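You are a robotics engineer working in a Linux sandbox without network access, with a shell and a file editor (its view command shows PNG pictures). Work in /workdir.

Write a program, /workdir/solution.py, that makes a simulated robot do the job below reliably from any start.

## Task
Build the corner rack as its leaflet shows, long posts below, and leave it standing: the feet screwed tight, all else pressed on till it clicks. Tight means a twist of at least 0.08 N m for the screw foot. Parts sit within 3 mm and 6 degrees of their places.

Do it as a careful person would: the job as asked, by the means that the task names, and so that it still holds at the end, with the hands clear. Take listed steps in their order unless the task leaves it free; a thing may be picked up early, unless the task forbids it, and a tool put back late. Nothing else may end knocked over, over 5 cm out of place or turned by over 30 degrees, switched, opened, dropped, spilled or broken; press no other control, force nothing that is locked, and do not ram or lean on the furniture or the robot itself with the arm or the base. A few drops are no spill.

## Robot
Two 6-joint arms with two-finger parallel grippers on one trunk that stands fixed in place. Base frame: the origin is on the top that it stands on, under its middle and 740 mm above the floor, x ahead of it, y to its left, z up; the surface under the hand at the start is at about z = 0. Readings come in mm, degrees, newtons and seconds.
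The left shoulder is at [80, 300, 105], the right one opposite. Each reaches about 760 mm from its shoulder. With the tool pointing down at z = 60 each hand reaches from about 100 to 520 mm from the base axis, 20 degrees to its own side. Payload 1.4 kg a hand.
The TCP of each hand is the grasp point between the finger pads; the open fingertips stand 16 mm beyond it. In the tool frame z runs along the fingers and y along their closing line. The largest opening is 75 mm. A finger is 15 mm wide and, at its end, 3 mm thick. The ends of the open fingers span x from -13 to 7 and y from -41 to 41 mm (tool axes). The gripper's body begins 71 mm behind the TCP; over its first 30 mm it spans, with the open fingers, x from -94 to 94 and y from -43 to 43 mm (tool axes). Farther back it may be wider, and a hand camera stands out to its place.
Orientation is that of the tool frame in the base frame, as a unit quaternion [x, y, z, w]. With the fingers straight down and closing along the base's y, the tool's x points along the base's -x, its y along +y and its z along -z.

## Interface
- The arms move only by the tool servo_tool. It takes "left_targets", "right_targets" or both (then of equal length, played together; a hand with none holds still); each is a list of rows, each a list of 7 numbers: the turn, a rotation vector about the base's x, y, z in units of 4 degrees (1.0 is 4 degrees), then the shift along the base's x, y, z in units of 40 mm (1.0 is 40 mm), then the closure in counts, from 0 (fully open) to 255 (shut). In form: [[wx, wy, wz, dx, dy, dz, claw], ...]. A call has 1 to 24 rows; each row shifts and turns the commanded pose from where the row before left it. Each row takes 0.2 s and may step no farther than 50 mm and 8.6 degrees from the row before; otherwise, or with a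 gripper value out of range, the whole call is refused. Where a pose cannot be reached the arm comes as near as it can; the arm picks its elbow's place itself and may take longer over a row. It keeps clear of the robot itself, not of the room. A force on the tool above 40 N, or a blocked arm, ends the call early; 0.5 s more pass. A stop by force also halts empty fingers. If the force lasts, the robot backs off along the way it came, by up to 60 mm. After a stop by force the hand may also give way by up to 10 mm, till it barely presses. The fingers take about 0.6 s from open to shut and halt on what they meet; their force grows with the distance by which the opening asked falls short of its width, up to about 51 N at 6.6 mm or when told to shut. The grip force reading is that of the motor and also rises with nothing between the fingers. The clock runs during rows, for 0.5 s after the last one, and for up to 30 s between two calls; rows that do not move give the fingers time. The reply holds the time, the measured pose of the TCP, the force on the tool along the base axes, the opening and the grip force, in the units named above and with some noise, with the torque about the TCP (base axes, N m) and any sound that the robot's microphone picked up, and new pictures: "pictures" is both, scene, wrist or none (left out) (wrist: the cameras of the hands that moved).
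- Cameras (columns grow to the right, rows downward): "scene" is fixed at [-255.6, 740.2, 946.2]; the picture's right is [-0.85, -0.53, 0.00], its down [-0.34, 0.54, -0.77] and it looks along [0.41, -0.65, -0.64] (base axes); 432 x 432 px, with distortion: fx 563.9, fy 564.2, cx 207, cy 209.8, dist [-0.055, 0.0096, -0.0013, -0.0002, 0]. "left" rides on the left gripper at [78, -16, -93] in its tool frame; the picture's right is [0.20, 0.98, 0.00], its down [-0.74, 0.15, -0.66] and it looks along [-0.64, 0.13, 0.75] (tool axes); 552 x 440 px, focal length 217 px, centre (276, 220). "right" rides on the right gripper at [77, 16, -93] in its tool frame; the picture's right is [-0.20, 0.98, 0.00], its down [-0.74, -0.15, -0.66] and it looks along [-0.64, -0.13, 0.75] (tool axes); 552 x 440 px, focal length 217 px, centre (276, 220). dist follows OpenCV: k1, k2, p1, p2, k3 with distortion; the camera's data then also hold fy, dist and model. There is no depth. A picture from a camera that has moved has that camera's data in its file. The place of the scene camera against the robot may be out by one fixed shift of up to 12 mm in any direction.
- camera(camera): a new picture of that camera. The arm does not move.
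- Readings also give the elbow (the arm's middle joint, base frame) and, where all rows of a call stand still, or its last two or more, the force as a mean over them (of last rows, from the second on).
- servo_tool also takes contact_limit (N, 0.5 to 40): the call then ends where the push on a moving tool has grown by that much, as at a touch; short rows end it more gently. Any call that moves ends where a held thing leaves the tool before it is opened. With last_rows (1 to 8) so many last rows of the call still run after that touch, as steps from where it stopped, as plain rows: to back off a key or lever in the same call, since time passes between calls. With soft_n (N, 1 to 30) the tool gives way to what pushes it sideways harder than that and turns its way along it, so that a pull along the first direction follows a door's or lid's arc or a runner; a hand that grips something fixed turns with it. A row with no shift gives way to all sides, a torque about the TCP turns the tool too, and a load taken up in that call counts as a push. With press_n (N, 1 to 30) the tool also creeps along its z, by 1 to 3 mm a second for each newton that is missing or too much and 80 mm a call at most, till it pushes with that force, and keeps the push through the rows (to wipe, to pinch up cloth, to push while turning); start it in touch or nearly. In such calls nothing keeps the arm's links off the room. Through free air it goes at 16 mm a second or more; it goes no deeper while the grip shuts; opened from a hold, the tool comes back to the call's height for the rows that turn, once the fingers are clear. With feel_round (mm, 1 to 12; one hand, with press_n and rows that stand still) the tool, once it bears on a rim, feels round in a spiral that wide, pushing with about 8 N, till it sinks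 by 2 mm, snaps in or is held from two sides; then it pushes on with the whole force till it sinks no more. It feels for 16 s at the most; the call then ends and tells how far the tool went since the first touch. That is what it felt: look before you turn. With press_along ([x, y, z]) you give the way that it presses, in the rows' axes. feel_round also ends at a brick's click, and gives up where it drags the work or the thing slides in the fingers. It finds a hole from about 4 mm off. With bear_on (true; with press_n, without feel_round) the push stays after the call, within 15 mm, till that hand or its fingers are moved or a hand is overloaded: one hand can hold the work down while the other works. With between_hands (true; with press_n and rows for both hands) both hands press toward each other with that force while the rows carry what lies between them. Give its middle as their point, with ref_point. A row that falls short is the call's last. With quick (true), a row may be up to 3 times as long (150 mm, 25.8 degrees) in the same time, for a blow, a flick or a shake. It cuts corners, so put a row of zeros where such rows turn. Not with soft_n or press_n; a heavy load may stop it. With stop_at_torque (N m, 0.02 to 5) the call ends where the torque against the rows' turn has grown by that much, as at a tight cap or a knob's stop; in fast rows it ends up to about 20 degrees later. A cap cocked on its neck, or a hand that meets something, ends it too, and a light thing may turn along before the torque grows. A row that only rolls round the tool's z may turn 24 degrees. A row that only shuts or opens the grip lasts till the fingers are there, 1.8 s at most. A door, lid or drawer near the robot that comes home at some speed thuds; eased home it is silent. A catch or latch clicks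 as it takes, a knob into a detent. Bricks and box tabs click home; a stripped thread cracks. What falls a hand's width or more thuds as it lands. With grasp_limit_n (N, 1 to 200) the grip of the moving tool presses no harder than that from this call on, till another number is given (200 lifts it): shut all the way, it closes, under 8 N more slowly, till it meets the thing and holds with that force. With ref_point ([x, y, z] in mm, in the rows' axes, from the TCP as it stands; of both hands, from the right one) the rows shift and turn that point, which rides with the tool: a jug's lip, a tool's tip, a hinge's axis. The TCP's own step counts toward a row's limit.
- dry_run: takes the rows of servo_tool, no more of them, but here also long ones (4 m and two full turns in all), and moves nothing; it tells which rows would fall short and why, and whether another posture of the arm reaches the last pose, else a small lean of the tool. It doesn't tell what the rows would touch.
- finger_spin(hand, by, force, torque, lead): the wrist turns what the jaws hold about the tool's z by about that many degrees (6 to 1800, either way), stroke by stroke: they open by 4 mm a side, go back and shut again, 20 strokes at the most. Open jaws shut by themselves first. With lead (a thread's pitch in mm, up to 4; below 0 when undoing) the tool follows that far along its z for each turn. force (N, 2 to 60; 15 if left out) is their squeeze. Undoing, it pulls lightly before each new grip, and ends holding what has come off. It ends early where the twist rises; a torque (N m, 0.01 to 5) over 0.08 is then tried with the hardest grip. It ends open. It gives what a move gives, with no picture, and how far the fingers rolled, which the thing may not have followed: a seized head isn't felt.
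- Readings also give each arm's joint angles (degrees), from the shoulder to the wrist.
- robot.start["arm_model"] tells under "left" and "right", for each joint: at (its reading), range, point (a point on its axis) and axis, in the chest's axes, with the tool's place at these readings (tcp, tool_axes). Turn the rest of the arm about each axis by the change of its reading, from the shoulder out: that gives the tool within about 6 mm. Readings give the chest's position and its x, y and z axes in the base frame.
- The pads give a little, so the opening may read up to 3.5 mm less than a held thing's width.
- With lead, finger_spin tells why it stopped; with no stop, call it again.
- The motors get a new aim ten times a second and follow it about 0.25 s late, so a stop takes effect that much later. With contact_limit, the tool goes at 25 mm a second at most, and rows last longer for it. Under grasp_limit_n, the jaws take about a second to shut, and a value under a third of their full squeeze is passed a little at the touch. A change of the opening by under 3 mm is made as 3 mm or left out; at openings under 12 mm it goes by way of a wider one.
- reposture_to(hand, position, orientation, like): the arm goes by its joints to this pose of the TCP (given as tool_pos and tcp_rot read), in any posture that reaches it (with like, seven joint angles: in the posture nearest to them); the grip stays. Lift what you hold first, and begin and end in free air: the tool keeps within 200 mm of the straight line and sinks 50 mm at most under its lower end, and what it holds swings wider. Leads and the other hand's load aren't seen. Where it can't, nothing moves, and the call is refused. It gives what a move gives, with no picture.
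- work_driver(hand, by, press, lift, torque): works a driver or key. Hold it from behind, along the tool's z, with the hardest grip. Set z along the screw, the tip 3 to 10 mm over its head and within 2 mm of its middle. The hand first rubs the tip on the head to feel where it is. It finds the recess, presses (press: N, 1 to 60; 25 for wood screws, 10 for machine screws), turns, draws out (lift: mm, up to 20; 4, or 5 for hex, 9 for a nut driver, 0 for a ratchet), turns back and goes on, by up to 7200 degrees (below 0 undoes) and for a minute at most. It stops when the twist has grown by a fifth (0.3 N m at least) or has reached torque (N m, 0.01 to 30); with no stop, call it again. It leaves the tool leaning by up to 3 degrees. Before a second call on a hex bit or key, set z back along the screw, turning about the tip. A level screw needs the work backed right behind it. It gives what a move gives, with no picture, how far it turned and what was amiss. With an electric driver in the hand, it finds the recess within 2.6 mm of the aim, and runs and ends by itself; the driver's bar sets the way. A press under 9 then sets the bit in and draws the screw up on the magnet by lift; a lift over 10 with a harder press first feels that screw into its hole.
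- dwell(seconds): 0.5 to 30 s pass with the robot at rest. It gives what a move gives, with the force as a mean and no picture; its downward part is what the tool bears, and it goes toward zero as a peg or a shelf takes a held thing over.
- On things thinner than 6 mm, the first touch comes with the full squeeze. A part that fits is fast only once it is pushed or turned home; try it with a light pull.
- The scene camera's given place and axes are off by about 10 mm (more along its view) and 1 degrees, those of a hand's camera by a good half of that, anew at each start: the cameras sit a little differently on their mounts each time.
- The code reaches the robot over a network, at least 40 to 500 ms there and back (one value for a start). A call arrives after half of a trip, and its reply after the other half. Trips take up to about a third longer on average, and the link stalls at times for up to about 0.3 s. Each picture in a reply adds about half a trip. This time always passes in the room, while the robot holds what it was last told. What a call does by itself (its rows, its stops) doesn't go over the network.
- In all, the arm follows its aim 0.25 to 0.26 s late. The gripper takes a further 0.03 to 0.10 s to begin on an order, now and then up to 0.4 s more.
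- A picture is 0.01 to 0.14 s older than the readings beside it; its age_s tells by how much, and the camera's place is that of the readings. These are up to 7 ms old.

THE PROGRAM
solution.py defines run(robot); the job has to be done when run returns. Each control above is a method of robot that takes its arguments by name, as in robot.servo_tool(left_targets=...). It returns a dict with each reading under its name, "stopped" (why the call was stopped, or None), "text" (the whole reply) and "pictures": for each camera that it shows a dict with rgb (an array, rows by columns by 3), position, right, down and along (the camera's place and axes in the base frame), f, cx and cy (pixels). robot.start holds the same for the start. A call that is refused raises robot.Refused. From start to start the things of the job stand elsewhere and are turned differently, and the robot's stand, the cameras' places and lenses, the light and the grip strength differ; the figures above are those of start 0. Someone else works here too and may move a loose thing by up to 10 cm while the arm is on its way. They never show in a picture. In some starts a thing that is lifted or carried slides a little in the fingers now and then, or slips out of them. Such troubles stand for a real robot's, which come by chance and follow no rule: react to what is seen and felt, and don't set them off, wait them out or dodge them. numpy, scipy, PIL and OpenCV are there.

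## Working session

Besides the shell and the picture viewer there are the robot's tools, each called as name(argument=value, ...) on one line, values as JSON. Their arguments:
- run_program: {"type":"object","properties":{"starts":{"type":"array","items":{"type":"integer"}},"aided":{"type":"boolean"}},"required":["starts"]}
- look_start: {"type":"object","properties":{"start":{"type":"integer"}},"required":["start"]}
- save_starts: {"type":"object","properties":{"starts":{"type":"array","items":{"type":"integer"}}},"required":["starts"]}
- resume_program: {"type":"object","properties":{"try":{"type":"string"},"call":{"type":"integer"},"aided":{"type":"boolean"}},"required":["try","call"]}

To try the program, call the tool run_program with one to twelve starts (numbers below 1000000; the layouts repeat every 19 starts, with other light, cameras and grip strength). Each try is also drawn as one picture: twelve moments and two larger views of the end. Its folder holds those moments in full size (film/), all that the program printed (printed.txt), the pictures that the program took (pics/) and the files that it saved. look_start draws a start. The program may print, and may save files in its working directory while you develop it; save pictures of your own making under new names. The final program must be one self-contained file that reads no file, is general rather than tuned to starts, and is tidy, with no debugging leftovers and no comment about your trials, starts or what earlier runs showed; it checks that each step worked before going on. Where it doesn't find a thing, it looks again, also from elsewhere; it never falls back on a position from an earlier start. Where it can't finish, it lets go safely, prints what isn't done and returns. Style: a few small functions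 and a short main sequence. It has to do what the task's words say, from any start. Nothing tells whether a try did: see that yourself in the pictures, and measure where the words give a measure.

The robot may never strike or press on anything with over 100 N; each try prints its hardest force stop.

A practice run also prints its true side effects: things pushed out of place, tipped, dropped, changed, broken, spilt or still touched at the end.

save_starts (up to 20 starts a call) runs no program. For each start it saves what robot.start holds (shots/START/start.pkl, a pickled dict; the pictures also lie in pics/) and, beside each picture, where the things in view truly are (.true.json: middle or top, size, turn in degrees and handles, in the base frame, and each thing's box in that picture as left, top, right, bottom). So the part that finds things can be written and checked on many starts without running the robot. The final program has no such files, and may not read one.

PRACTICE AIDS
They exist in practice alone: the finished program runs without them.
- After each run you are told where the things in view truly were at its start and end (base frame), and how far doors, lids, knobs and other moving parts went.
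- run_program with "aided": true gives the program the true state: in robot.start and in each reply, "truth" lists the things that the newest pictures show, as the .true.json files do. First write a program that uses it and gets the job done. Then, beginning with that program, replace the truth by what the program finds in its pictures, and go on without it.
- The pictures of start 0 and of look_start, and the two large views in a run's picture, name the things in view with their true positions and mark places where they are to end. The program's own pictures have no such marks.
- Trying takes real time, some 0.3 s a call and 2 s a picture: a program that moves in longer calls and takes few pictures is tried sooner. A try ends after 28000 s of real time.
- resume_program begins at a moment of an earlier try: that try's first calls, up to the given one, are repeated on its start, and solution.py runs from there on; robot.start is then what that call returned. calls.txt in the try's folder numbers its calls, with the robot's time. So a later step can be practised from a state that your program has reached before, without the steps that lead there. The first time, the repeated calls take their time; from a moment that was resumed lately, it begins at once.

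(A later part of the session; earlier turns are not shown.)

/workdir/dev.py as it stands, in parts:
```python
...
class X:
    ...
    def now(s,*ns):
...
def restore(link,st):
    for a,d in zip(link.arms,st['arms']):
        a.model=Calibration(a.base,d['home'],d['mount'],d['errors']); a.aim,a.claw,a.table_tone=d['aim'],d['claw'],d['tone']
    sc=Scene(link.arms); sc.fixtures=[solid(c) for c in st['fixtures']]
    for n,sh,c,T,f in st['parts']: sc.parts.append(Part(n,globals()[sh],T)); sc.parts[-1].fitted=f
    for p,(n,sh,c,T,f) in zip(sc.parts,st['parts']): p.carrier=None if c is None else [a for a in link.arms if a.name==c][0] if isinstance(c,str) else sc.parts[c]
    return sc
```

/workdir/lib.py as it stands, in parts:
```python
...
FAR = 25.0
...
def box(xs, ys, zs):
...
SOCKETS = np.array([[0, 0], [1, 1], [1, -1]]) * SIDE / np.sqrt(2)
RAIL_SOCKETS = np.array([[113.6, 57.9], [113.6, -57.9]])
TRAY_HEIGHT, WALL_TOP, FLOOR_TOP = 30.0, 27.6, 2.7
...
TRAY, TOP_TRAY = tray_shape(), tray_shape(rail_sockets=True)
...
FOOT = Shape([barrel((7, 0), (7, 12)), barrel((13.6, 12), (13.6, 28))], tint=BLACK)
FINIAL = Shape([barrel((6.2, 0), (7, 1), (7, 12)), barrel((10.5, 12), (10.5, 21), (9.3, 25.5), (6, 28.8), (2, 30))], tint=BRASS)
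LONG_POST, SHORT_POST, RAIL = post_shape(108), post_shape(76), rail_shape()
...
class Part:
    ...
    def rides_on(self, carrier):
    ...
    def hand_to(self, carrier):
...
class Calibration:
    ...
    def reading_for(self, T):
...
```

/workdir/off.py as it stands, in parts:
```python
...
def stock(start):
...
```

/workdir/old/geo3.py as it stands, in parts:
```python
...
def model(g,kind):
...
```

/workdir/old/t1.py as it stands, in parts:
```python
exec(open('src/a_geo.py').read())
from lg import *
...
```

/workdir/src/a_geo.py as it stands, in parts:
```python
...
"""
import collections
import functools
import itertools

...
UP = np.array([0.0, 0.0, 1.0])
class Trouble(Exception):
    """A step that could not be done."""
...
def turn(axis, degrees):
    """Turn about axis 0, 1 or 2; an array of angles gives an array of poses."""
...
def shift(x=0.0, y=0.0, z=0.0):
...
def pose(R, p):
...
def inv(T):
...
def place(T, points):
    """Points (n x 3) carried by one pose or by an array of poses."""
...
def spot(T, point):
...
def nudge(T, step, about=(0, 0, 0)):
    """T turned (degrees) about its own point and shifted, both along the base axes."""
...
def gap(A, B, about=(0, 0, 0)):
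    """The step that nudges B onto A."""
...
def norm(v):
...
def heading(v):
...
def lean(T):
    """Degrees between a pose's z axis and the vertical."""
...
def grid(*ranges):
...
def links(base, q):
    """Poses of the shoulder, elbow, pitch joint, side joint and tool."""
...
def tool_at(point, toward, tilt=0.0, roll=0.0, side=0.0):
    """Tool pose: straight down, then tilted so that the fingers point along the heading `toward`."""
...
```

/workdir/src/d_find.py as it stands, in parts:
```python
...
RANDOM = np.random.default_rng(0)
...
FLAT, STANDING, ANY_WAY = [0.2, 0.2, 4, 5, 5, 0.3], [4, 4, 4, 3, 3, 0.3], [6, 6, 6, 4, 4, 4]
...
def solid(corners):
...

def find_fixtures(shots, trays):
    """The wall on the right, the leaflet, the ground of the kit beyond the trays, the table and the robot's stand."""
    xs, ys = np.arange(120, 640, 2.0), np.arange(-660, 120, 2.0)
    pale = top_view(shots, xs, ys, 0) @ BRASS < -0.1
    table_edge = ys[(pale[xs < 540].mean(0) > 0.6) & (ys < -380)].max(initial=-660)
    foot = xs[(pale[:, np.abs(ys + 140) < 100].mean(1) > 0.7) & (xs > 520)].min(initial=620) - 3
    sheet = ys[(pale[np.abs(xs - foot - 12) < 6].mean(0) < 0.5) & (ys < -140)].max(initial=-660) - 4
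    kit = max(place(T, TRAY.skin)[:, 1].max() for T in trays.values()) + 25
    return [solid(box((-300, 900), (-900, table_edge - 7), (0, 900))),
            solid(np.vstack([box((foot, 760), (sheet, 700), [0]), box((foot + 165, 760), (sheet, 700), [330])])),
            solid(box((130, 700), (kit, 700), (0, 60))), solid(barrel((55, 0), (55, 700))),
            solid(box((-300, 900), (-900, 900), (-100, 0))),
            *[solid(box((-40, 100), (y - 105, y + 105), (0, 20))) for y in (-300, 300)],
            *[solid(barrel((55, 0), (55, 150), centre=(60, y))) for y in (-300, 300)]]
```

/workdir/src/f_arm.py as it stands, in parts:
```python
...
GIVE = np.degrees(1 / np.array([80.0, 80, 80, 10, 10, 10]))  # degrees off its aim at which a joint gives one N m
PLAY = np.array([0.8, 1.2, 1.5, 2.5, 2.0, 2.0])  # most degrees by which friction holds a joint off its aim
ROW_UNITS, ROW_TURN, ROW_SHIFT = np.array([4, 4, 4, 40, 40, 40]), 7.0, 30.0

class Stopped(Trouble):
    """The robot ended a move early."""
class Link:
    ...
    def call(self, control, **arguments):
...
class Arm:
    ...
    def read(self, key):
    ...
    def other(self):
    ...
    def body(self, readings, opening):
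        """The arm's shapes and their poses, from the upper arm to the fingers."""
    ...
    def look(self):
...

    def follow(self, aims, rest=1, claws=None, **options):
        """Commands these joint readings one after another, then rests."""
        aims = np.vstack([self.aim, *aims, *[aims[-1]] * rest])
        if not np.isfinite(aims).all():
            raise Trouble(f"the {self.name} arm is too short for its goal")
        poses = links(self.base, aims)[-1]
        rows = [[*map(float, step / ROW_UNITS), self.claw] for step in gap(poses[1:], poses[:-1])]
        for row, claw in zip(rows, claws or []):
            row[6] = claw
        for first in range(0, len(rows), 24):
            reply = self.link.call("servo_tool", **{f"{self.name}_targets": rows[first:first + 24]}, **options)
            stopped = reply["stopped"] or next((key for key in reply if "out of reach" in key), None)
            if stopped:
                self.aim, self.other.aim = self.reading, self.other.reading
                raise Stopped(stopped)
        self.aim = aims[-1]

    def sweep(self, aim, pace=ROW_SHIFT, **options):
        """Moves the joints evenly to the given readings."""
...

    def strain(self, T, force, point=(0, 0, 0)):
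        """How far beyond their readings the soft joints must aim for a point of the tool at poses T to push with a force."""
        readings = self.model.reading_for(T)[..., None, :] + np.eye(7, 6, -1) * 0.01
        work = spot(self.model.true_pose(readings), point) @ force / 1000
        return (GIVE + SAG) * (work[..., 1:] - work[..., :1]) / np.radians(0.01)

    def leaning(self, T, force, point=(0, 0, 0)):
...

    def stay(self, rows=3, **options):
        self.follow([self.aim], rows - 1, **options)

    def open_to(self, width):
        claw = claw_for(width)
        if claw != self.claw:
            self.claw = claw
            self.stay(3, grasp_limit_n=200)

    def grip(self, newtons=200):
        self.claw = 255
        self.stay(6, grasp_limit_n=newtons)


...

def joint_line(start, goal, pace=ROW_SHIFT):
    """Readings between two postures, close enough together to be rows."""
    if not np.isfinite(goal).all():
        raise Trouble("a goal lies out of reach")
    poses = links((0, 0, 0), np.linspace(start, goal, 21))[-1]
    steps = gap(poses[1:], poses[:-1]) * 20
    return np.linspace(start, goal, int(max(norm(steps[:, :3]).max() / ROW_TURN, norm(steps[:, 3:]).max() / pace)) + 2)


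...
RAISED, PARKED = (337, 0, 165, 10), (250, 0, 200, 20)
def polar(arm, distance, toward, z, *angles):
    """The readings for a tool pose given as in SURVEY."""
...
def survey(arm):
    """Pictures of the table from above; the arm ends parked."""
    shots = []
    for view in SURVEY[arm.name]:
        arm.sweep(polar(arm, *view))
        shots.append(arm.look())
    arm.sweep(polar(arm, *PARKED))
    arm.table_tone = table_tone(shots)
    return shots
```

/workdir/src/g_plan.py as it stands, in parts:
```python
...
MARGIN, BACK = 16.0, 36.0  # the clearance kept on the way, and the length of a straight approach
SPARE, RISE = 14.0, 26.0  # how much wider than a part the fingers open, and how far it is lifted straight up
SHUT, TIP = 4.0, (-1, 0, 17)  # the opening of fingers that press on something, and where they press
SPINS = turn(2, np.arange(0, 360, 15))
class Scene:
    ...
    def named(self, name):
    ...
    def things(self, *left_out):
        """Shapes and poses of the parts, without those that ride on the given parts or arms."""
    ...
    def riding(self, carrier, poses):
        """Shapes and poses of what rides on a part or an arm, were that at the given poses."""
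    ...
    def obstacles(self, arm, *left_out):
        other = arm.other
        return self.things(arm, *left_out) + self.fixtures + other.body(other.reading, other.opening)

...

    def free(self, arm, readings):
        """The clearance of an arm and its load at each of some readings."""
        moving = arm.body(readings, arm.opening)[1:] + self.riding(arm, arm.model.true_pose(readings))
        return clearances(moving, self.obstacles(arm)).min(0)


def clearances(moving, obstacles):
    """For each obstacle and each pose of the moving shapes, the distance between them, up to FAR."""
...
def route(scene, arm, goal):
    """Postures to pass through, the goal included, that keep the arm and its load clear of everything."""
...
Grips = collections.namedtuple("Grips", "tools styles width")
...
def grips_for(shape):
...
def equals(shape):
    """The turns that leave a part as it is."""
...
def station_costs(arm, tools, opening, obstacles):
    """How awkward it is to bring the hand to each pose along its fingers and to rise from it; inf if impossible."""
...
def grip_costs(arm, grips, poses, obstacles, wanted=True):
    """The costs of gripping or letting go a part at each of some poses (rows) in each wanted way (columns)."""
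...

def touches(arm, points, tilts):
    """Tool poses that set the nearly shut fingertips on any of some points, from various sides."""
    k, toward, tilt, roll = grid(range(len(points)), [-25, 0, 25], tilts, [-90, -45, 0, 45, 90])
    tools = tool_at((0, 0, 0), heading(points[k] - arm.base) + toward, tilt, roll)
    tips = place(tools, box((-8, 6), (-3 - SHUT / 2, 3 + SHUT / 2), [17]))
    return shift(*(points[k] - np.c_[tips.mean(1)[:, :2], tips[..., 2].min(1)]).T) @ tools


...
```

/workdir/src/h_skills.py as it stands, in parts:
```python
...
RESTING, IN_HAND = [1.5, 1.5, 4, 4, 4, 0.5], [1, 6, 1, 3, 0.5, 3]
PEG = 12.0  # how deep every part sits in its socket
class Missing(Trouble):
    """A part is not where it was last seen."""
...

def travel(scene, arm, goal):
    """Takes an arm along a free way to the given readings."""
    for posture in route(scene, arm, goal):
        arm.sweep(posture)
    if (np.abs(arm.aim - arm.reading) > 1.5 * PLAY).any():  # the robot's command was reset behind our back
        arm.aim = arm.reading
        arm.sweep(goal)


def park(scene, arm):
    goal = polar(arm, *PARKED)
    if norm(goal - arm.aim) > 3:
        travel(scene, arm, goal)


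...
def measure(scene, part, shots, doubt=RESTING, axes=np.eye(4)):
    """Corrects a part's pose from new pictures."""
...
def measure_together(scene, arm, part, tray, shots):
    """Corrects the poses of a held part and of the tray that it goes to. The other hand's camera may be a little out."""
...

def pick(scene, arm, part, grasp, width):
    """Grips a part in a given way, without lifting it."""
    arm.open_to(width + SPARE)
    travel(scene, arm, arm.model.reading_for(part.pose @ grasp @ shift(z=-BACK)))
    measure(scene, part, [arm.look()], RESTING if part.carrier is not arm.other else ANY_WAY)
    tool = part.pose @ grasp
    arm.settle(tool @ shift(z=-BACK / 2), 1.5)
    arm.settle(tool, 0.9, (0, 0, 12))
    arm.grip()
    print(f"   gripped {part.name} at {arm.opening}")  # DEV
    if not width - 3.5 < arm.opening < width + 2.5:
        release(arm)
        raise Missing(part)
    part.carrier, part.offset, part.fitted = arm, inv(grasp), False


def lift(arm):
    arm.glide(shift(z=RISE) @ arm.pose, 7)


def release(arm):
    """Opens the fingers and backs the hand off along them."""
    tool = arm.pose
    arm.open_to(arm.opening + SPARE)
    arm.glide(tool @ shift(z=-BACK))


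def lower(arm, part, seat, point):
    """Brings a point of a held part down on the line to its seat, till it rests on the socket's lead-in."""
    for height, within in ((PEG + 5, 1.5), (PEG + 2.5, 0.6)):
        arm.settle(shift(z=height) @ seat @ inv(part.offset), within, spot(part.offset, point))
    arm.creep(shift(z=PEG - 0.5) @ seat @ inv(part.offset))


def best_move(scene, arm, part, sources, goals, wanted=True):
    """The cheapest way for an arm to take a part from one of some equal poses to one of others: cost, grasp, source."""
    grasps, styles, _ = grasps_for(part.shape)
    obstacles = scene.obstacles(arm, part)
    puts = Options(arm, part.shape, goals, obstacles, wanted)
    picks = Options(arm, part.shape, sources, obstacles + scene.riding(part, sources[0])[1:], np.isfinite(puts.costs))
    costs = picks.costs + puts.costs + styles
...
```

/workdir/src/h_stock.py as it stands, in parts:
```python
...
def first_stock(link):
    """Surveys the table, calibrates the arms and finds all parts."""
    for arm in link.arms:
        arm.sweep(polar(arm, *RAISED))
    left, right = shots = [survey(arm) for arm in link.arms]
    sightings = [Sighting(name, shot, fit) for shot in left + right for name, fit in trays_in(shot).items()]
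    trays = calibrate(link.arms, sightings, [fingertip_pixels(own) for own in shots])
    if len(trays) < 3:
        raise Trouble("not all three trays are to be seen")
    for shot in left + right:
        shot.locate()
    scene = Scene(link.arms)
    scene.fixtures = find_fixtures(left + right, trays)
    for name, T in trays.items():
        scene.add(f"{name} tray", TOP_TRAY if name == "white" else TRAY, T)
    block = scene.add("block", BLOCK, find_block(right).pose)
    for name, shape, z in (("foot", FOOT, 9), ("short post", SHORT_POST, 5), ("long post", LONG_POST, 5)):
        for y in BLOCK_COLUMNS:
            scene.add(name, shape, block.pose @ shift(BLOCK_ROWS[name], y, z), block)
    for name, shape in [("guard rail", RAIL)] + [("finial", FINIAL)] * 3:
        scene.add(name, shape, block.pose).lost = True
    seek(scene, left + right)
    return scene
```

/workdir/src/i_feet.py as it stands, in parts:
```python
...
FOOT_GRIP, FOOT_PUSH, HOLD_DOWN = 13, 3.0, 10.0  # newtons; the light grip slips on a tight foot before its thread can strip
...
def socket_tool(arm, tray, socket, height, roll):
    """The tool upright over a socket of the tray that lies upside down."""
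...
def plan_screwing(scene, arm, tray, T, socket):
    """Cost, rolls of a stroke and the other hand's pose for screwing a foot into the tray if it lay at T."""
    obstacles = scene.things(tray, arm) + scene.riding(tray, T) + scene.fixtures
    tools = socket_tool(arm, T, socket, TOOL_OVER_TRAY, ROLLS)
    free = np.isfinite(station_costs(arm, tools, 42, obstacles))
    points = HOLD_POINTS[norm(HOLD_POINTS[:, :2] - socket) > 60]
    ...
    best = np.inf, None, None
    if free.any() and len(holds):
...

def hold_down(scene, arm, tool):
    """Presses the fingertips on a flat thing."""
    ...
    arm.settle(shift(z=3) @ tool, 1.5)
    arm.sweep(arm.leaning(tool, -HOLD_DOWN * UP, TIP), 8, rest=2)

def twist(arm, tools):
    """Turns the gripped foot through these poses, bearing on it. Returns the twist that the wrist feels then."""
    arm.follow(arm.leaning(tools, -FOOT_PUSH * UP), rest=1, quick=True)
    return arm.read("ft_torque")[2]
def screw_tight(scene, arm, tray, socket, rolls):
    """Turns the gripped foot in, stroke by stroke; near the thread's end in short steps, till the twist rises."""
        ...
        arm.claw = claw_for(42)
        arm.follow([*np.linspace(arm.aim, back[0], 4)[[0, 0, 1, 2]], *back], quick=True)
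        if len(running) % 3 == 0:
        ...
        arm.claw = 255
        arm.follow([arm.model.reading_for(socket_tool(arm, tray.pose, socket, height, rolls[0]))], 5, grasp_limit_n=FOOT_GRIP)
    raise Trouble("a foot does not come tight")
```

```bash
cd /workdir
python3 - <<'EOF'
def sub(path,old,new,cnt=1):
    s=open(path).read(); assert s.count(old)>=1,(path,old[:50]); open(path,'w').write(s.replace(old,new,cnt))
sub('src/a_geo.py','import collections\n','import collections\nimport contextlib\n')
s=open('src/f_arm.py').read()
a=s.index('    def follow('); b=s.index('    def strain(')
s=s[:a]+'''    def follow(self, aims, pace=ROW_SHIFT, rest=1, **options):
        """Commands these joint readings one after another, by at most `pace` mm a row, then rests."""
        path = [self.aim]
        for aim in aims:
            path += list(joint_line(path[-1], aim, pace, QUICK_TURN if "quick" in options else ROW_TURN)[1:])
        poses = links(self.base, path + path[-1:] * rest)[-1]
        rows = [[*map(float, step / ROW_UNITS), self.claw] for step in gap(poses[1:], poses[:-1])]
        for first in range(0, len(rows), 24):
            reply = self.link.call("servo_tool", **{f"{self.name}_targets": rows[first:first + 24]}, **options)
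            stopped = reply["stopped"] or next((key for key in reply if "out of reach" in key), None)
            if stopped:
                self.aim, self.other.aim = self.reading, self.other.reading
                raise Stopped(stopped)
        self.aim = path[-1]

    @property
    def lead(self):
        """By how much weight and friction hold the joints off their aims."""
        return np.clip(self.aim - self.reading, -PLAY, PLAY)

    def glide(self, T, pace=10.0):
        """Moves the tool from where it truly is along a straight line, by at most `pace` mm a row."""
        start = self.pose
        step = gap(T, start)
        count = int(max(norm(step[:3]) / (pace / 2), norm(step[3:]) / pace)) + 1
        self.follow(self.model.reading_for(np.array([nudge(start, step * (k + 1) / count) for k in range(count)])) + self.lead)

    def settle(self, T, within=0.7, about=(0, 0, 0)):
        """Brings the tool to a pose and takes out what the joints' friction leaves over at a point of it."""
        for _ in range(8):
            miss = norm(gap(T, self.pose, about).reshape(2, 3)).max()
            if miss < within:
                break
            self.glide(T, np.clip(miss / 3, 3, 10))

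'''+s[b:]
s=s.replace('''    def stay(self, rows=3, **options):
        self.follow([self.aim], rows - 1, **options)

''','')
s=s.replace('self.stay(3, grasp_limit_n=200)','self.follow([], rest=3, grasp_limit_n=200)').replace('self.stay(6, grasp_limit_n=newtons)','self.follow([], rest=6, grasp_limit_n=newtons)')
s=s.replace('np.array([0.8, 1.2, 1.5, 2.5, 2.0, 2.0])  # most degrees by which friction holds','np.array([1.0, 1.5, 2.0, 4.0, 3.5, 3.0])  # most degrees by which a load and friction hold')
s=s.replace('ROW_UNITS, ROW_TURN, ROW_SHIFT = np.array([4, 4, 4, 40, 40, 40]), 7.0, 30.0','ROW_UNITS, ROW_TURN, QUICK_TURN, ROW_SHIFT = np.array([4, 4, 4, 40, 40, 40]), 7.0, 16.0, 30.0')
s=s.replace('def joint_line(start, goal, pace=ROW_SHIFT):','def joint_line(start, goal, pace, degrees=ROW_TURN):').replace('.max() / ROW_TURN,','.max() / degrees,')
s=s.replace('arm.sweep(polar(arm, *view))','arm.follow([polar(arm, *view)])').replace('arm.sweep(polar(arm, *PARKED))','arm.follow([polar(arm, *PARKED)])')
open('src/f_arm.py','w').write(s)
sub('src/h_stock.py','arm.sweep(polar(arm, *RAISED))','arm.follow([polar(arm, *RAISED)])')
sub('src/d_find.py','''            solid(box((-300, 900), (-900, 900), (-100, 0))),
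''','')
sub('src/d_find.py','''def find_fixtures''','''TABLE = solid(box((-300, 900), (-900, 900), (-100, 0)))


def find_fixtures''')
sub('src/d_find.py',"the ground of the kit beyond the trays, the table and the robot's stand","the ground of the kit beyond the trays and the robot's stand")
sub('dev.py',"for c in st['fixtures']]","for c in st['fixtures'] if c[:,2].min()>-50]")
sub('src/g_plan.py','+ self.fixtures + other.body','+ self.fixtures + [TABLE] + other.body')
sub('src/g_plan.py','''    def free(self, arm, readings):''','''    @contextlib.contextmanager
    def imagined(self):
        """Lets the parts be moved about in thought, and puts them back."""
        saved = [dict(vars(part)) for part in self.parts]
        try:
            yield
        finally:
            for part, state in zip(self.parts, saved):
                vars(part).update(state)

    def room_for(self, part, poses):
        """The clearance of a part from all else on the table, at each of some poses."""
        return clearances(self.riding(part, poses), self.things(part) + self.fixtures).min(0)

    def free(self, arm, readings):''')
sub('src/g_plan.py','''def touches(''','''class Errand:
    """Bringing a part to a goal with one arm, past the obstacles as they stand now."""

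    def __init__(self, scene, arm, part, goal, grips=None):
        self.arm, self.part, self.goal, self.grips = arm, part, goal, grips or grips_for(part.shape)
        self.obstacles, self.ways = scene.obstacles(arm, part), equals(part.shape)
        self.put_costs = grip_costs(arm, self.grips, goal @ self.ways, self.obstacles).min(0) + self.grips.styles
        self.cost, self.grasp = self.plan(part.pose)

    def plan(self, T):
        """The cost and the best grasp, if the part lay at T."""
        costs = grip_costs(self.arm, self.grips, T @ self.ways, self.obstacles, np.isfinite(self.put_costs)) + self.put_costs
        way, grip = np.unravel_index(costs.argmin(), costs.shape)
        return costs.min(), self.ways[way] @ self.grips.tools[grip]


def cheapest(errands):
    return min(errands, key=lambda errand: (errand.cost, errand.put_costs.min()))


def touches(''')
s=open('src/h_skills.py').read()
a=s.index('def travel('); b=s.index('def park(')
s=s[:a]+'''def travel(scene, arm, goal):
    """Takes an arm along a free way to the given readings."""
    arm.follow(route(scene, arm, goal))


'''+s[b:]
a=s.index('def pick(')
s=s[:a]+'''def pick(scene, arm, part, grasp, width):
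    """Grips a part in a given way, without lifting it."""
    arm.open_to(width + SPARE)
    travel(scene, arm, arm.model.reading_for(part.pose @ grasp @ shift(z=-BACK)))
    measure(scene, part, [arm.look()], RESTING if part.carrier is not arm.other else ANY_WAY)
    tool = part.pose @ grasp
    arm.settle(tool @ shift(z=-BACK / 2), 2)
    arm.settle(tool, 0.9, (0, 0, 12))
    arm.grip()
    print(f"   gripped {part.name} at {arm.opening}", gap(tool, arm.pose))  # DEV
    if not width - 3.5 < arm.opening < width + 2.5:
        release(arm)
        raise Missing(part)
    part.carrier, part.offset, part.fitted = arm, inv(grasp), False


def fetch(scene, errand):
    """Picks up the part of an errand and lifts it."""
    pick(scene, errand.arm, errand.part, errand.grasp, errand.grips.width)
    errand.arm.settle(shift(z=RISE) @ errand.arm.pose, 4)


def release(arm):
    """Opens the fingers and backs the hand off along them."""
    tool = arm.pose
    arm.open_to(arm.opening + SPARE)
    arm.glide(tool @ shift(z=-BACK))


def carry(scene, arm, part, goal):
    """Takes a held part to a little above a goal. Returns the goal, turned as the arm reaches it best."""
    goals = goal @ equals(part.shape)
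    costs = station_costs(arm, goals @ inv(part.offset), arm.opening + SPARE, scene.obstacles(arm))
    if not np.isfinite(costs.min()):
        raise Trouble(f"the {part.name} cannot be put in its place as it is held")
    hover = shift(z=RISE) @ goals[costs.argmin()] @ inv(part.offset)
    sag = arm.strain(hover, part.shape.weight * UP, spot(part.offset, part.shape.middle))
    travel(scene, arm, arm.model.reading_for(hover))
    return goals[costs.argmin()]


def set_down(scene, arm, part, goal):
    """Sets a held part down on the table."""
    goal = carry(scene, arm, part, goal)
    measure(scene, part, [arm.look()], IN_HAND, arm.pose)
    tool = goal @ inv(part.offset)
    arm.settle(shift(z=4) @ tool, 1.2, spot(part.offset, part.shape.middle))
    arm.follow([arm.leaning(tool, -2 * UP)], 3, 2)
    part.carrier, part.offset = None, goal
    release(arm)


def relocate(scene, part, spots, awkwardness, grips=None):
    """Moves a part to the best of some poses on the table; `awkwardness` tells what the next step would cost there."""
    options = []
    for T in spots[scene.room_for(part, spots) > 20][:60]:
        errand = cheapest(Errand(scene, arm, part, T, grips) for arm in scene.arms)
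        cost = errand.cost + awkwardness(T) if np.isfinite(errand.cost) else np.inf
        options += [(cost, errand)] * bool(np.isfinite(cost))
        if len(options) == 4:
            break
    if not options:
        raise Trouble(f"there is no better place for the {part.name}")
    errand = min(options, key=lambda option: option[0])[1]
    print("   relocate", part.name, errand.arm.name, errand.goal[:3, 3], [round(c, 1) for c, _ in options])  # DEV
    fetch(scene, errand)
    set_down(scene, errand.arm, part, errand.goal)
    park(scene, errand.arm)


def lower(arm, part, seat, point):
    """Brings a point of a held part down on the line to its seat, till it is at the socket's mouth."""
    for height, within in ((PEG + 5, 1.5), (PEG + 2.5, 0.6)):
        arm.settle(shift(z=height) @ seat @ inv(part.offset), within, spot(part.offset, point))
    arm.glide(shift(z=PEG - 0.5) @ seat @ inv(part.offset), 2)
'''
s=s.replace('''    sag = arm.strain(hover, part.shape.weight * UP, spot(part.offset, part.shape.middle))
''','')
open('src/h_skills.py','w').write(s)

s=open('src/i_feet.py').read()
s=s.replace("scene.riding(tray, T) + scene.fixtures","scene.riding(tray, T) + scene.fixtures + [TABLE]")
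s=s.replace("arm.sweep(arm.leaning(tool, -HOLD_DOWN * UP, TIP), 8, rest=2)","arm.follow([arm.leaning(tool, -HOLD_DOWN * UP, TIP)], 8)")
s=s.replace("rest=1, quick=True","quick=True")
s=s.replace("arm.follow([*np.linspace(arm.aim, back[0], 4)[[0, 0, 1, 2]], *back], quick=True)","arm.follow([arm.aim, arm.aim, *back], 6, quick=True)")
s=s.replace("rolls[0]))], 5, grasp","rolls[0]))], rest=5, grasp")
s+='''

def foot_grips(scene, tray):
    """Ways to hold the tray by a foot that is screwed in."""
    tools = tool_at((0, 0, 22), 0, np.array([-12, 0, 10, 20])) @ shift(z=-10)
    tools = np.array([foot.offset @ spin @ tool for foot in scene.named("foot") if foot.fitted for spin in SPINS[::2] for tool in tools])
    return Grips(tools, np.zeros(len(tools)), grips_for(FOOT).width)


def handy_spots(tray, socket):
    """Poses of the upturned tray with a socket near the right arm and the rest toward the left one, handiest first."""
    x, y, toward = grid(np.arange(220, 421, 25), np.arange(-290, -89, 25), np.arange(45, 136, 15))
    spots = shift(x, y, TRAY_HEIGHT) @ turn(2, toward + heading(SOCKETS.mean(0) - socket)) @ turn(0, 180) @ shift(*-socket)
    return spots[np.argsort(np.hypot(x - 290, y + 210) + np.abs(toward - 90))]


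def screw_foot(scene, socket):
    """Screws a foot into a socket of the upturned grey tray, which the left hand holds down."""
    (tray,), (holder, arm), seat = scene.named("grey tray"), scene.arms, shift(*socket, PEG) @ turn(0, 180)
    cost, rolls, hold = plan_screwing(scene, arm, tray, tray.pose, socket)
    if cost > 9 and any(foot.fitted for foot in scene.named("foot")):
        relocate(scene, tray, handy_spots(tray, socket), lambda T: plan_screwing(scene, arm, tray, T, socket)[0], foot_grips(scene, tray))
        cost, rolls, hold = plan_screwing(scene, arm, tray, tray.pose, socket)
    if hold is None:
        raise Trouble("the hands cannot get at a socket of the grey tray")
    upright = grips_for(FOOT)._replace(styles=np.where(lean(grips_for(FOOT).tools) > 179, 0, np.inf))
    errand = cheapest(Errand(scene, arm, foot, tray.pose @ seat, upright) for foot in scene.named("foot") if not foot.fitted)
    foot = errand.part
    fetch(scene, errand)
    hold_down(scene, holder, hold)
    hover = socket_tool(arm, tray.pose, socket, spot(foot.offset, (0, 0, 0))[2] + RISE - PEG, rolls[0])
    travel(scene, arm, arm.model.reading_for(hover))
    measure_together(scene, arm, foot, tray, [arm.look()])
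    seat = seat @ turn(2, heading((inv(tray.pose @ seat) @ hover @ foot.offset)[:3, 0]))
    lower(arm, foot, tray.pose @ seat, (0, 0, 0))
    foot.carrier, foot.offset, foot.fitted = tray, seat, True
    screw_tight(scene, arm, tray, socket, rolls)
    arm.follow([arm.reading])
    release(arm)
    holder.follow([holder.model.reading_for(hold)], 15)
    holder.glide(shift(z=RISE) @ hold)
    park(scene, holder)
'''
open('src/i_feet.py','w').write(s)
EOF
cat > src/j_flip.py <<'EOF'


# ---------------------------------------------------------------- turning the grey tray over

FOOT_HEIGHT = 16.0


def best_ways(arm, grips, T, obstacles, count=40):
    """The cheapest ways to grip or let go a part at a pose, with what each costs there."""
    costs = grip_costs(arm, grips, T[None], obstacles)[0] + grips.styles
    best = np.argsort(costs)[:min(count, np.isfinite(costs).sum())]
    return Grips(grips.tools[best], costs[best], grips.width)


def plan_handover(scene, tray, site):
    """A pose in the air, on edge, at which the right hand can give the tray by a foot and the left take it by its wall."""
    (left, right), count = scene.arms, 150
    obstacles = scene.things(tray) + scene.fixtures + [TABLE]
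    gives, takes = best_ways(right, foot_grips(scene, tray), tray.pose, obstacles, 60), best_ways(left, grips_for(TRAY), site, obstacles)
    x, y, z, toward, tilt, spin = RANDOM.uniform([230, -70, 150, 55, 60, 0], [380, 70, 240, 125, 110, 360], (count, 6)).T
    poses = shift(x, y, z) @ turn(2, toward) @ turn(1, tilt) @ turn(2, spin) @ shift(*-TRAY.middle)
    poses = poses[scene.room_for(tray, poses) > FAR - 1]
    levers = (spot(poses, TRAY.middle)[:, None] - (poses[:, None] @ gives.tools)[..., :3, 3])
    unscrewing = np.abs((np.cross(levers, UP) * poses[:, None, :3, 2]).sum(-1))
    giving = grip_costs(right, gives, poses, obstacles) + gives.styles + unscrewing / 15 + (levers[..., 2] > 0) * 9
    taking = grip_costs(left, takes, poses, obstacles) + takes.styles
    costs = giving[:, :, None] + taking[:, None, :]
    for index in np.argsort(costs, axis=None)[:min(400, np.isfinite(costs).sum())]:
        k, give, take = np.unravel_index(index, costs.shape)
        giver = right.body(right.model.reading_for(poses[k] @ gives.tools[give]), gives.width + SPARE)
        taker = left.body(left.model.reading_for(poses[k] @ takes.tools[take] @ shift(z=[0, -BACK])), takes.width + SPARE)
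        if clearances(taker, giver).min() > FAR - 1:
            print("   handover", costs.min(), costs[k, give, take], spot(poses[k], TRAY.middle), poses[k][:3, 2], unscrewing[k, give])  # DEV
            return poses[k], gives.tools[give], takes.tools[take]
    raise Trouble("the hands find no way to turn the grey tray over")


def turn_over(scene, site):
    """Passes the grey tray from hand to hand and stands it on its feet."""
    (tray,), (left, right) = scene.named("grey tray"), scene.arms
    in_air, give, take = plan_handover(scene, tray, site)
    pick(scene, right, tray, give, grips_for(FOOT).width)
    right.settle(shift(z=RISE) @ right.pose, 4)
    travel(scene, right, right.model.reading_for(in_air @ give))
    measure(scene, tray, [right.look()], IN_HAND, right.pose)
    right.settle(in_air @ inv(tray.offset), 3)
    pick(scene, left, tray, take, grips_for(TRAY).width)
    release(right)
    park(scene, right)
    set_down(scene, left, tray, site)
    park(scene, left)
EOF
cat > src/k_rack.py <<'EOF'


# ---------------------------------------------------------------- building upward

def in_sockets(name, tray):
    return [(name, tray, shift(*socket, TRAY_HEIGHT - PEG)) for socket in SOCKETS]


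def on_posts(name, tray, post):
    return [(name, tray, shift(z=TRAY_HEIGHT + 2 * post.half[2] - 2 * PEG))]


# The leaflet's steps after the feet: the part, the tray that it goes on and its seat there.
STEPS = [*in_sockets("long post", "grey tray"), *on_posts("pink tray", "grey tray", LONG_POST),
         *in_sockets("short post", "pink tray"), *on_posts("white tray", "pink tray", SHORT_POST),
         *in_sockets("finial", "white tray"), ("guard rail", "white tray", shift(RAIL_SOCKETS[0, 0], 0, TRAY_HEIGHT - PEG))]


def errand_for(scene, name, tray, seat):
    """The cheapest way to bring a loose part of this name to a seat."""
    parts = [part for part in scene.named(name) if not part.fitted]
    near = [arm for arm in scene.arms if any(norm(part.middle - arm.base) < 620 for part in parts)]
    return cheapest(Errand(scene, arm, part, scene.named(tray)[0].pose @ seat) for part in parts for arm in near or scene.arms)


def rehearse(scene, site):
    """The errands that building the rack at a site would take."""
    errands = []
    with scene.imagined():
        scene.named("grey tray")[0].pose = site
        for name, tray, seat in STEPS:
            errands.append(errand_for(scene, name, tray, seat))
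            part = errands[-1].part
            part.carrier, part.offset, part.fitted = scene.named(tray)[0], seat, True
    return errands


def choose_site(scene):
    """Where the rack is best built, and the errands that it takes there."""
    tray, = scene.named("grey tray")
    x, y, yaw = grid(np.arange(270, 411, 20), np.arange(-130, 21, 15), [30, 45, 60, 75, 90])
    sites = shift(x, y, FOOT_HEIGHT) @ turn(2, yaw) @ shift(-SOCKETS[:, 0].mean())
    outlines = place(sites, TRAY.skin[::9])[..., :2]
    crowding = np.hypot(x - 330, y + 50) / 100
    for part in scene.parts:
        if not part.rides_on(tray):
            apart = cKDTree(place(part.pose, part.shape.skin)[:, :2]).query(outlines)[0].min(1)
            crowding += np.where(apart < 22, 4 if part.shape in (FINIAL, RAIL) else np.inf, 0) + 60 / np.maximum(apart, 22)
    options = []
    while len(options) < 3 and np.isfinite(crowding.min()):
        k = crowding.argmin()
        errands = rehearse(scene, sites[k])
        movable = [e.part.shape in (FINIAL, RAIL) and np.isfinite(e.put_costs.min()) for e in errands]
        cost = crowding[k] + sum(min(e.cost, 14 if can else np.inf) for e, can in zip(errands, movable))
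        print("   site", x[k], y[k], yaw[k], round(crowding[k], 1), round(cost, 1), [round(float(e.cost), 1) for e in errands])  # DEV
        options += [(cost, sites[k], errands)] * bool(np.isfinite(cost))
        crowding[np.hypot(x - x[k], y - y[k]) + np.abs(yaw - yaw[k]) < 40] = np.inf
    if not options:
        raise Trouble("there is no room to build the rack")
    return min(options, key=lambda option: option[0])[1:]
EOF
./build.sh; cat > t.py <<'EOF'
from off import *
import sys
for st in map(int,sys.argv[1:]):
    sc,L,R=stock(st); tray,=sc.named('grey tray'); print('==',st); t0=time.time()
    for socket,foot in zip(SOCKETS,sc.named('foot')):
        foot.hand_to(tray); foot.pose=tray.pose@shift(*socket,12)@turn(0,180); foot.fitted=True
    site,er=choose_site(sc); t1=time.time()
    try: plan_handover(sc,tray,site)
    except Trouble as e: print(e)
    print('   %.0f %.0f s'%(t1-t0,time.time()-t1),flush=True)
EOF
(python3 t.py 0 2 4 8 12 16 > /tmp/a.txt 2>&1 &); python3 t.py 1 3 6 11 14 17; sleep 15; cat /tmp/a.txt
```

```text
== 1
   site 290 -115 90 6.1 70.7 [0.7, 0.7, 0.9, 1.4, 0.8, 0.8, 0.9, 2.4, inf, inf, inf, inf]
   site 310 -115 45 6.2 71.7 [0.7, 0.7, 0.9, 1.8, 0.9, 0.8, 0.8, 3.0, inf, inf, inf, inf]
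   site 290 -130 60 6.2 70.2 [0.7, 0.7, 0.9, 1.4, 0.9, 0.8, 0.9, 1.8, inf, inf, inf, inf]
   handover 1.0311303307118953 1.0311303307118953 [284.3 -11.6 198.7] [0.4 0.9 0.2] 0.1188302364492202
   17 1 s
== 3
   site 330 -130 90 6.3 inf [0.7, 0.7, 0.7, 1.7, 0.8, 0.8, 0.8, inf, 4.5, 6.3, inf, inf]
   site 290 -130 90 6.5 inf [0.7, 0.7, 0.7, 1.7, 0.8, 0.8, 0.8, inf, 4.5, 6.5, inf, inf]
   site 370 -130 90 6.6 52.8 [0.7, 0.7, 0.7, 1.7, 0.8, 0.8, 0.9, 2.6, 4.5, 4.8, inf, inf]
   site 310 -130 60 6.8 inf [0.7, 0.7, 0.7, 1.6, 0.8, 0.8, 0.9, inf, 4.6, 6.2, inf, inf]
   site 290 -130 30 6.8 inf [0.7, 0.7, 0.7, 1.4, 0.9, 0.8, 0.8, inf, 5.1, inf, inf, inf]
   site 410 -130 90 6.9 52.8 [0.7, 0.7, 0.9, 1.8, 0.8, 0.8, 1.0, 1.9, 4.6, 4.7, inf, inf]
   site 350 -130 60 7.0 inf [0.7, 0.7, 0.7, 1.7, 0.8, 0.8, 0.9, inf, 4.7, 6.2, inf, inf]
   site 330 -130 30 7.2 inf [0.7, 0.7, 0.7, 1.4, 0.8, 0.8, 0.8, inf, 4.6, inf, inf, inf]
   site 390 -115 75 7.3 inf [0.7, 0.7, 0.9, 1.7, 0.8, 0.8, 1.0, inf, 4.8, 5.1, inf, inf]
   site 310 -100 45 7.8 inf [0.7, 0.7, 0.7, 1.4, 0.8, 0.8, 0.8, inf, 4.4, inf, inf, inf]
   site 290 -85 30 8.2 inf [0.7, 0.7, 0.7, 1.4, 0.8, 0.8, 0.8, inf, 4.5, inf, inf, inf]
   site 390 -130 45 8.8 inf [0.7, 0.7, 0.8, 1.7, 0.8, 0.8, 0.9, inf, 4.7, 5.9, inf, inf]
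   handover 1.133061055679681 1.133061055679681 [332.7  12.7 209.6] [0.1 0.9 0.4] 1.1988672125434054
   77 1 s
== 6
   site 310 -55 90 5.5 inf [0.7, 0.7, 0.7, 2.1, 0.8, 0.8, 0.9, inf, 8.8, inf, inf, inf]
   site 270 -55 75 5.5 65.0 [0.7, 0.7, 0.7, 1.7, 0.9, 0.8, 0.9, 2.2, 8.9, inf, inf, inf]
   site 330 -40 75 5.7 inf [0.7, 0.7, 0.7, 2.0, 0.8, 0.8, 0.9, inf, 8.7, inf, inf, inf]
   site 290 -70 60 5.7 65.0 [0.7, 0.7, 0.7, 1.9, 0.9, 0.8, 0.9, 2.0, 8.7, inf, inf, inf]
   site 310 -55 45 5.8 65.6 [0.7, 0.7, 0.7, 2.1, 0.9, 0.8, 0.8, 2.3, 8.7, inf, inf, inf]
   handover 1.0823063175492431 1.0823063175492431 [239.8  16.4 223.3] [0.2 1.  0.1] 1.3529941862395711
   40 1 s
== 11
   site 410 -70 60 6.8 inf [0.7, 0.7, 0.9, 1.4, 0.8, 0.9, 1.0, inf, inf, inf, inf, 5.3]
   site 370 -55 45 6.9 inf [0.7, 0.7, 0.7, 1.4, 0.8, 0.9, 0.9, inf, inf, inf, inf, inf]
   site 410 -55 90 6.9 inf [0.7, 0.7, 0.9, 1.4, 0.9, 0.8, 1.1, inf, inf, inf, inf, inf]
   site 390 -40 75 7.3 inf [0.7, 0.7, 0.8, 1.3, 0.8, 0.9, 1.0, inf, inf, inf, inf, inf]
   site 390 -70 30 7.4 inf [0.7, 0.7, 0.8, 1.4, 0.8, 0.9, 0.9, inf, inf, inf, inf, inf]
   site 350 -40 60 7.4 inf [0.7, 0.7, 0.7, 1.3, 0.8, 0.9, 0.9, inf, inf, inf, inf, inf]
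   site 410 -100 45 7.4 inf [0.7, 0.7, 0.9, 1.4, 0.8, 0.9, 1.0, inf, inf, inf, inf, inf]
   site 390 -85 75 7.4 inf [0.7, 0.7, 0.8, 1.4, 0.8, 0.8, 1.0, inf, inf, inf, inf, inf]
   site 370 -55 90 7.4 inf [0.7, 0.7, 0.7, 1.3, 0.8, 0.8, 0.9, inf, inf, inf, inf, inf]
   site 350 -70 30 7.6 inf [0.7, 0.7, 0.7, 1.4, 0.8, 0.9, 0.8, inf, inf, inf, inf, inf]
   site 330 -55 45 7.7 inf [0.7, 0.7, 0.7, 1.3, 0.8, 0.9, 0.8, inf, inf, inf, inf, inf]
   site 330 -25 30 7.9 inf [0.7, 0.7, 0.7, 1.4, 0.8, 0.9, 0.8, inf, inf, inf, inf, inf]
   site 410 -100 90 7.9 73.1 [0.7, 0.7, 0.9, 1.5, 0.9, 0.8, 1.1, 2.6, inf, inf, inf, inf]
   site 350 -85 60 8.0 72.8 [0.7, 0.7, 0.7, 1.3, 0.8, 0.8, 1.0, 2.7, inf, inf, inf, inf]
   site 370 -100 45 8.0 inf [0.7, 0.7, 0.7, 1.4, 0.8, 0.8, 1.0, inf, inf, inf, inf, inf]
   site 390 -115 60 8.5 inf [0.7, 0.7, 0.8, 1.4, 0.8, 0.8, 1.0, inf, inf, inf, inf, inf]
   site 370 -100 90 8.9 73.3 [0.7, 0.7, 0.7, 1.4, 0.8, 0.8, 0.9, 2.3, inf, inf, inf, inf]
   handover 0.9431053515313612 0.968212361944359 [327.5  46.  219.7] [0.2 1.  0.1] 0.5131756367062881
   141 1 s
== 14
   site 290 -115 90 6.1 inf [0.7, 0.7, 0.7, 1.3, 0.9, 0.9, 0.9, inf, inf, inf, inf, inf]
   site 270 -130 75 6.2 inf [0.7, 0.7, 0.7, 1.3, 1.0, 0.9, 0.9, inf, inf, inf, inf, inf]
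   site 310 -100 75 6.3 inf [0.7, 0.7, 0.7, 1.6, 0.9, 0.9, 0.9, inf, 5.8, inf, inf, inf]
   site 290 -100 30 6.3 68.0 [0.7, 0.7, 0.7, 1.6, 1.0, 0.9, 0.8, 4.3, 9.0, inf, inf, inf]
   site 270 -115 45 6.4 71.4 [0.7, 0.7, 0.7, 1.6, 1.0, 0.9, 0.9, 2.5, inf, inf, inf, inf]
   site 310 -85 45 6.5 inf [0.7, 0.7, 0.7, 1.6, 0.9, 0.9, 0.9, inf, 5.6, inf, inf, inf]
   site 330 -115 90 6.7 inf [0.7, 0.7, 0.7, 1.3, 0.9, 0.9, 0.9, inf, inf, inf, inf, inf]
   site 310 -130 60 6.7 66.2 [0.7, 0.7, 0.7, 1.3, 0.9, 0.9, 0.9, 3.9, 7.3, inf, inf, inf]
   handover 0.9628476947616064 0.97052465000784 [359.7  11.4 167.6] [0.3 1.  0. ] 0.15162523080787338
   54 1 s
== 17
   site 370 -100 45 5.8 inf [0.7, 0.7, 0.7, 1.3, 0.8, 0.8, 0.8, inf, inf, inf, inf, inf]
   site 330 -85 30 5.9 inf [0.7, 0.7, 0.6, 1.4, 0.8, 0.8, 0.8, inf, inf, inf, inf, inf]
   site 390 -115 60 6.0 inf [0.7, 0.7, 0.9, 1.4, 0.8, 0.8, 1.0, inf, inf, inf, inf, inf]
   site 410 -130 45 6.0 inf [0.7, 0.7, 0.9, 1.3, 0.8, 0.8, 1.0, inf, inf, inf, inf, inf]
   site 410 -115 90 6.1 71.3 [0.7, 0.7, 0.9, 1.7, 0.8, 0.8, 1.0, 2.7, inf, inf, inf, inf]
   site 370 -115 90 6.1 inf [0.7, 0.7, 0.7, 2.2, 0.8, 0.8, 0.9, inf, inf, inf, inf, inf]
   site 370 -130 30 6.1 inf [0.7, 0.7, 0.6, 1.3, 0.8, 0.8, 0.8, inf, inf, inf, inf, inf]
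   site 330 -55 45 6.3 inf [0.7, 0.7, 0.6, 1.4, 0.8, 0.8, 0.8, inf, inf, inf, inf, inf]
   site 350 -115 60 6.3 inf [0.7, 0.7, 0.7, 2.3, 0.8, 0.8, 0.9, inf, inf, inf, inf, inf]
   site 330 -130 30 6.5 inf [0.7, 0.7, 0.6, 1.4, 0.9, 0.8, 0.8, inf, inf, inf, inf, inf]
   site 390 -85 75 6.7 inf [0.7, 0.7, 0.9, 1.6, 0.8, 0.8, 1.0, inf, inf, inf, inf, inf]
   site 350 -70 60 6.7 inf [0.7, 0.7, 0.7, 1.4, 0.8, 0.8, 0.9, inf, inf, inf, inf, inf]
   site 330 -130 90 6.8 71.0 [0.7, 0.7, 0.7, 1.4, 0.8, 0.8, 0.8, 2.3, inf, inf, inf, inf]
   site 290 -115 30 8.2 74.9 [0.7, 0.7, 0.6, 3.6, 0.9, 0.8, 0.8, 2.6, inf, inf, inf, inf]
   handover 1.182082402033013 1.206066351509695 [295.7   3.5 160.2] [-0.2  1.  -0.1] 1.1023850787997276
   117 1 s
== 0
   site 330 -85 75 5.7 inf [0.7, 0.7, 0.7, 1.5, 0.8, 0.8, 0.9, inf, 4.3, inf, inf, inf]
   site 350 -85 45 5.8 inf [0.7, 0.7, 0.7, 2.1, 0.8, 0.8, 0.8, inf, 4.5, inf, inf, inf]
   site 350 -100 90 5.9 inf [0.7, 0.7, 0.7, 1.3, 0.8, 0.8, 0.9, inf, 4.1, inf, inf, inf]
   site 310 -100 90 5.9 inf [0.7, 0.7, 0.7, 1.4, 0.8, 0.8, 0.9, inf, 4.3, inf, inf, inf]
   site 370 -85 75 5.9 inf [0.7, 0.7, 0.8, 1.5, 0.8, 0.8, 0.9, inf, 4.2, inf, inf, inf]
   site 350 -115 60 6.0 inf [0.7, 0.7, 0.7, 1.8, 0.9, 0.8, 0.9, inf, 4.3, inf, inf, inf]
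   site 330 -70 30 6.0 inf [0.7, 0.7, 0.7, 2.3, 0.8, 0.8, 0.8, inf, 4.5, inf, inf, inf]
   site 390 -100 60 6.1 inf [0.7, 0.7, 0.9, 1.7, 0.8, 0.8, 1.0, inf, 4.3, inf, inf, inf]
   site 290 -85 75 6.1 62.5 [0.7, 0.7, 0.7, 1.8, 0.8, 0.8, 0.9, 3.2, 4.8, inf, inf, inf]
   site 310 -115 60 6.3 61.5 [0.7, 0.7, 0.7, 1.6, 0.9, 0.8, 0.9, 2.2, 4.8, inf, inf, inf]
   site 410 -115 45 6.3 inf [0.7, 0.7, 0.9, 1.6, 0.8, 0.8, 1.0, inf, 4.4, inf, inf, inf]
   site 270 -100 90 6.3 61.6 [0.7, 0.7, 0.7, 1.4, 0.8, 0.8, 0.8, 2.6, 4.8, inf, inf, inf]
   handover 1.3102442152775335 1.3102442152775335 [284.3 -11.6 198.7] [0.4 0.9 0.2] 0.1188302364492202
   83 1 s
== 2
   site 390 -55 60 6.1 54.6 [0.7, 0.7, 0.9, 1.3, 0.8, 0.9, 1.0, 3.5, 7.2, inf, inf, 3.3]
   site 410 -70 45 6.2 inf [0.7, 0.7, 0.9, 1.3, 0.8, 0.9, 1.0, inf, 5.2, inf, inf, 3.4]
   site 370 -40 45 6.3 inf [0.7, 0.7, 0.8, 1.3, 0.8, 0.9, 0.9, inf, inf, inf, inf, 3.4]
   site 410 -40 75 6.3 50.8 [0.7, 0.7, 1.0, 1.4, 0.9, 0.9, 1.1, 2.1, inf, 4.3, inf, 3.3]
   site 350 -55 60 6.4 59.7 [0.7, 0.7, 0.7, 1.3, 0.8, 0.9, 0.9, 1.9, inf, inf, inf, 3.3]
   handover 0.9651374015551195 0.9651374015551195 [309.8  -4.6 217.1] [ 0.1  1.  -0. ] 0.976330149978747
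   41 1 s
== 4
   site 290 -70 90 6.9 inf [0.7, 0.7, 0.6, 1.9, 0.8, 0.8, 0.9, inf, 6.1, inf, inf, inf]
   site 270 -85 75 7.1 64.2 [0.7, 0.7, 0.6, 1.9, 0.9, 0.8, 1.0, 2.2, 6.2, inf, inf, inf]
   site 330 -70 90 7.3 inf [0.7, 0.7, 0.7, 1.9, 0.8, 0.8, 0.9, inf, 6.1, inf, inf, inf]
   site 310 -85 75 7.3 65.5 [0.7, 0.7, 0.6, 1.9, 0.8, 0.8, 0.9, 2.8, 6.9, inf, inf, inf]
   site 310 -55 30 7.4 inf [0.7, 0.7, 0.6, 1.9, 0.8, 0.8, 0.8, inf, 6.6, inf, inf, inf]
   site 290 -100 60 7.7 66.0 [0.7, 0.7, 0.6, 1.9, 0.9, 0.8, 0.9, 2.1, 7.6, inf, inf, inf]
   handover 1.32063759489193 1.322819336310348 [233.3  68.7 176.7] [0. 1. 0.] 3.4066445968180528
   46 1 s
== 8
   site 350 -40 60 6.2 inf [0.7, 0.7, 0.7, 1.6, 0.9, 0.9, 0.9, inf, inf, inf, inf, inf]
   site 330 -25 75 6.4 inf [0.7, 0.7, 0.8, 1.6, 0.9, 0.9, 1.0, inf, inf, inf, inf, inf]
   site 370 -55 45 6.5 inf [0.7, 0.7, 0.8, 1.4, 0.9, 0.9, 0.9, inf, 4.6, inf, inf, inf]
   site 390 -70 60 6.7 inf [0.7, 0.7, 0.9, 1.3, 0.9, 0.9, 1.0, inf, 4.1, inf, inf, inf]
   site 330 -55 45 6.8 71.9 [0.7, 0.7, 0.7, 1.6, 0.9, 0.9, 0.9, 2.7, inf, inf, inf, inf]
   site 350 -70 75 6.9 71.6 [0.7, 0.7, 0.8, 1.4, 0.9, 0.9, 0.9, 2.5, inf, inf, inf, inf]
   site 370 -40 90 6.9 inf [0.7, 0.7, 0.8, 1.5, 0.9, 0.9, 1.0, inf, inf, inf, inf, inf]
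   site 410 -55 45 7.1 inf [0.7, 0.8, 1.0, 1.4, 0.9, 0.9, 1.0, inf, 4.1, inf, inf, inf]
   site 350 -25 30 7.2 inf [0.7, 0.8, 0.7, 1.7, 0.9, 0.9, 0.8, inf, 7.1, inf, inf, inf]
   site 310 -10 90 7.2 inf [0.7, 0.7, 0.8, 1.8, 0.9, 0.9, 0.9, inf, 5.4, inf, inf, inf]
   site 410 -55 90 7.3 63.1 [0.7, 0.7, 0.9, 1.4, 0.9, 0.9, 1.1, 3.4, 3.7, inf, inf, inf]
   handover 1.0868087465934666 1.4245303617750646 [345.4  53.9 159.4] [0.2 1.  0. ] 5.115317552984768
   90 1 s
== 12
   site 410 -70 45 7.6 inf [0.7, 0.7, 0.9, 2.6, 0.8, 0.9, 1.0, inf, 3.8, 3.9, inf, 3.8]
   site 390 -55 60 7.8 inf [0.7, 0.7, 0.9, 2.5, 0.8, 0.8, 1.0, inf, 3.8, 3.9, inf, 3.8]
   site 410 -40 75 8.6 inf [0.7, 0.7, 1.0, 2.1, 0.8, 0.8, 1.1, inf, 3.8, 3.9, inf, 3.9]
   site 370 -70 45 8.7 inf [0.7, 0.7, 0.7, 2.6, 0.8, 0.8, 0.9, inf, 3.9, 3.8, inf, 4.2]
   site 390 -85 30 9.0 inf [0.7, 0.7, 0.8, 2.6, 0.8, 0.9, 0.9, inf, 3.8, 3.9, inf, 3.9]
   site 390 -40 30 9.2 inf [0.7, 0.7, 0.8, 2.6, 0.8, 0.9, 0.9, inf, 3.9, 3.9, inf, 4.1]
   site 410 -100 60 9.2 inf [0.7, 0.7, 0.9, 2.1, 0.8, 0.8, 1.1, inf, 3.8, 3.9, inf, 3.9]
   site 370 -25 75 9.2 inf [0.7, 0.7, 0.8, 2.1, 0.8, 0.8, 1.0, inf, 3.8, 3.9, inf, 4.0]
   site 390 -115 45 10.1 inf [0.7, 0.7, 0.8, 2.5, 0.8, 0.9, 1.3, inf, 3.8, 3.9, inf, 4.0]
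   site 350 -40 60 12.6 inf [0.7, 0.7, 0.7, 2.6, 0.8, 0.8, 0.9, inf, 3.9, 3.9, inf, inf]
   site 330 -55 45 12.7 58.9 [0.7, 0.7, 0.6, 2.8, 0.8, 0.8, 0.9, 2.8, 4.0, 3.9, inf, inf]
   site 330 -25 30 12.9 inf [0.7, 0.7, 0.6, 3.0, 0.8, 0.9, 0.8, inf, 4.0, 4.1, inf, inf]
   site 330 -25 75 13.1 inf [0.7, 0.7, 0.7, 2.2, 0.8, 0.8, 0.9, inf, 4.0, 4.0, inf, inf]
   site 350 -10 45 13.1 inf [0.7, 0.7, 0.7, inf, 0.8, 0.9, 0.8, inf, 3.9, 3.8, inf, inf]
   site 350 -70 75 13.2 58.0 [0.7, 0.7, 0.7, 1.9, 0.8, 0.8, 0.9, 2.4, 4.0, 3.9, inf, inf]
   site 310 -40 60 13.3 59.5 [0.7, 0.7, 0.7, 2.7, 0.8, 0.8, 0.9, 2.5, 4.1, 4.3, inf, inf]
   handover 1.0733557235155526 1.0972059111870007 [359.7  11.4 167.6] [0.3 1.  0. ] 0.2539113249790166
   140 1 s
```

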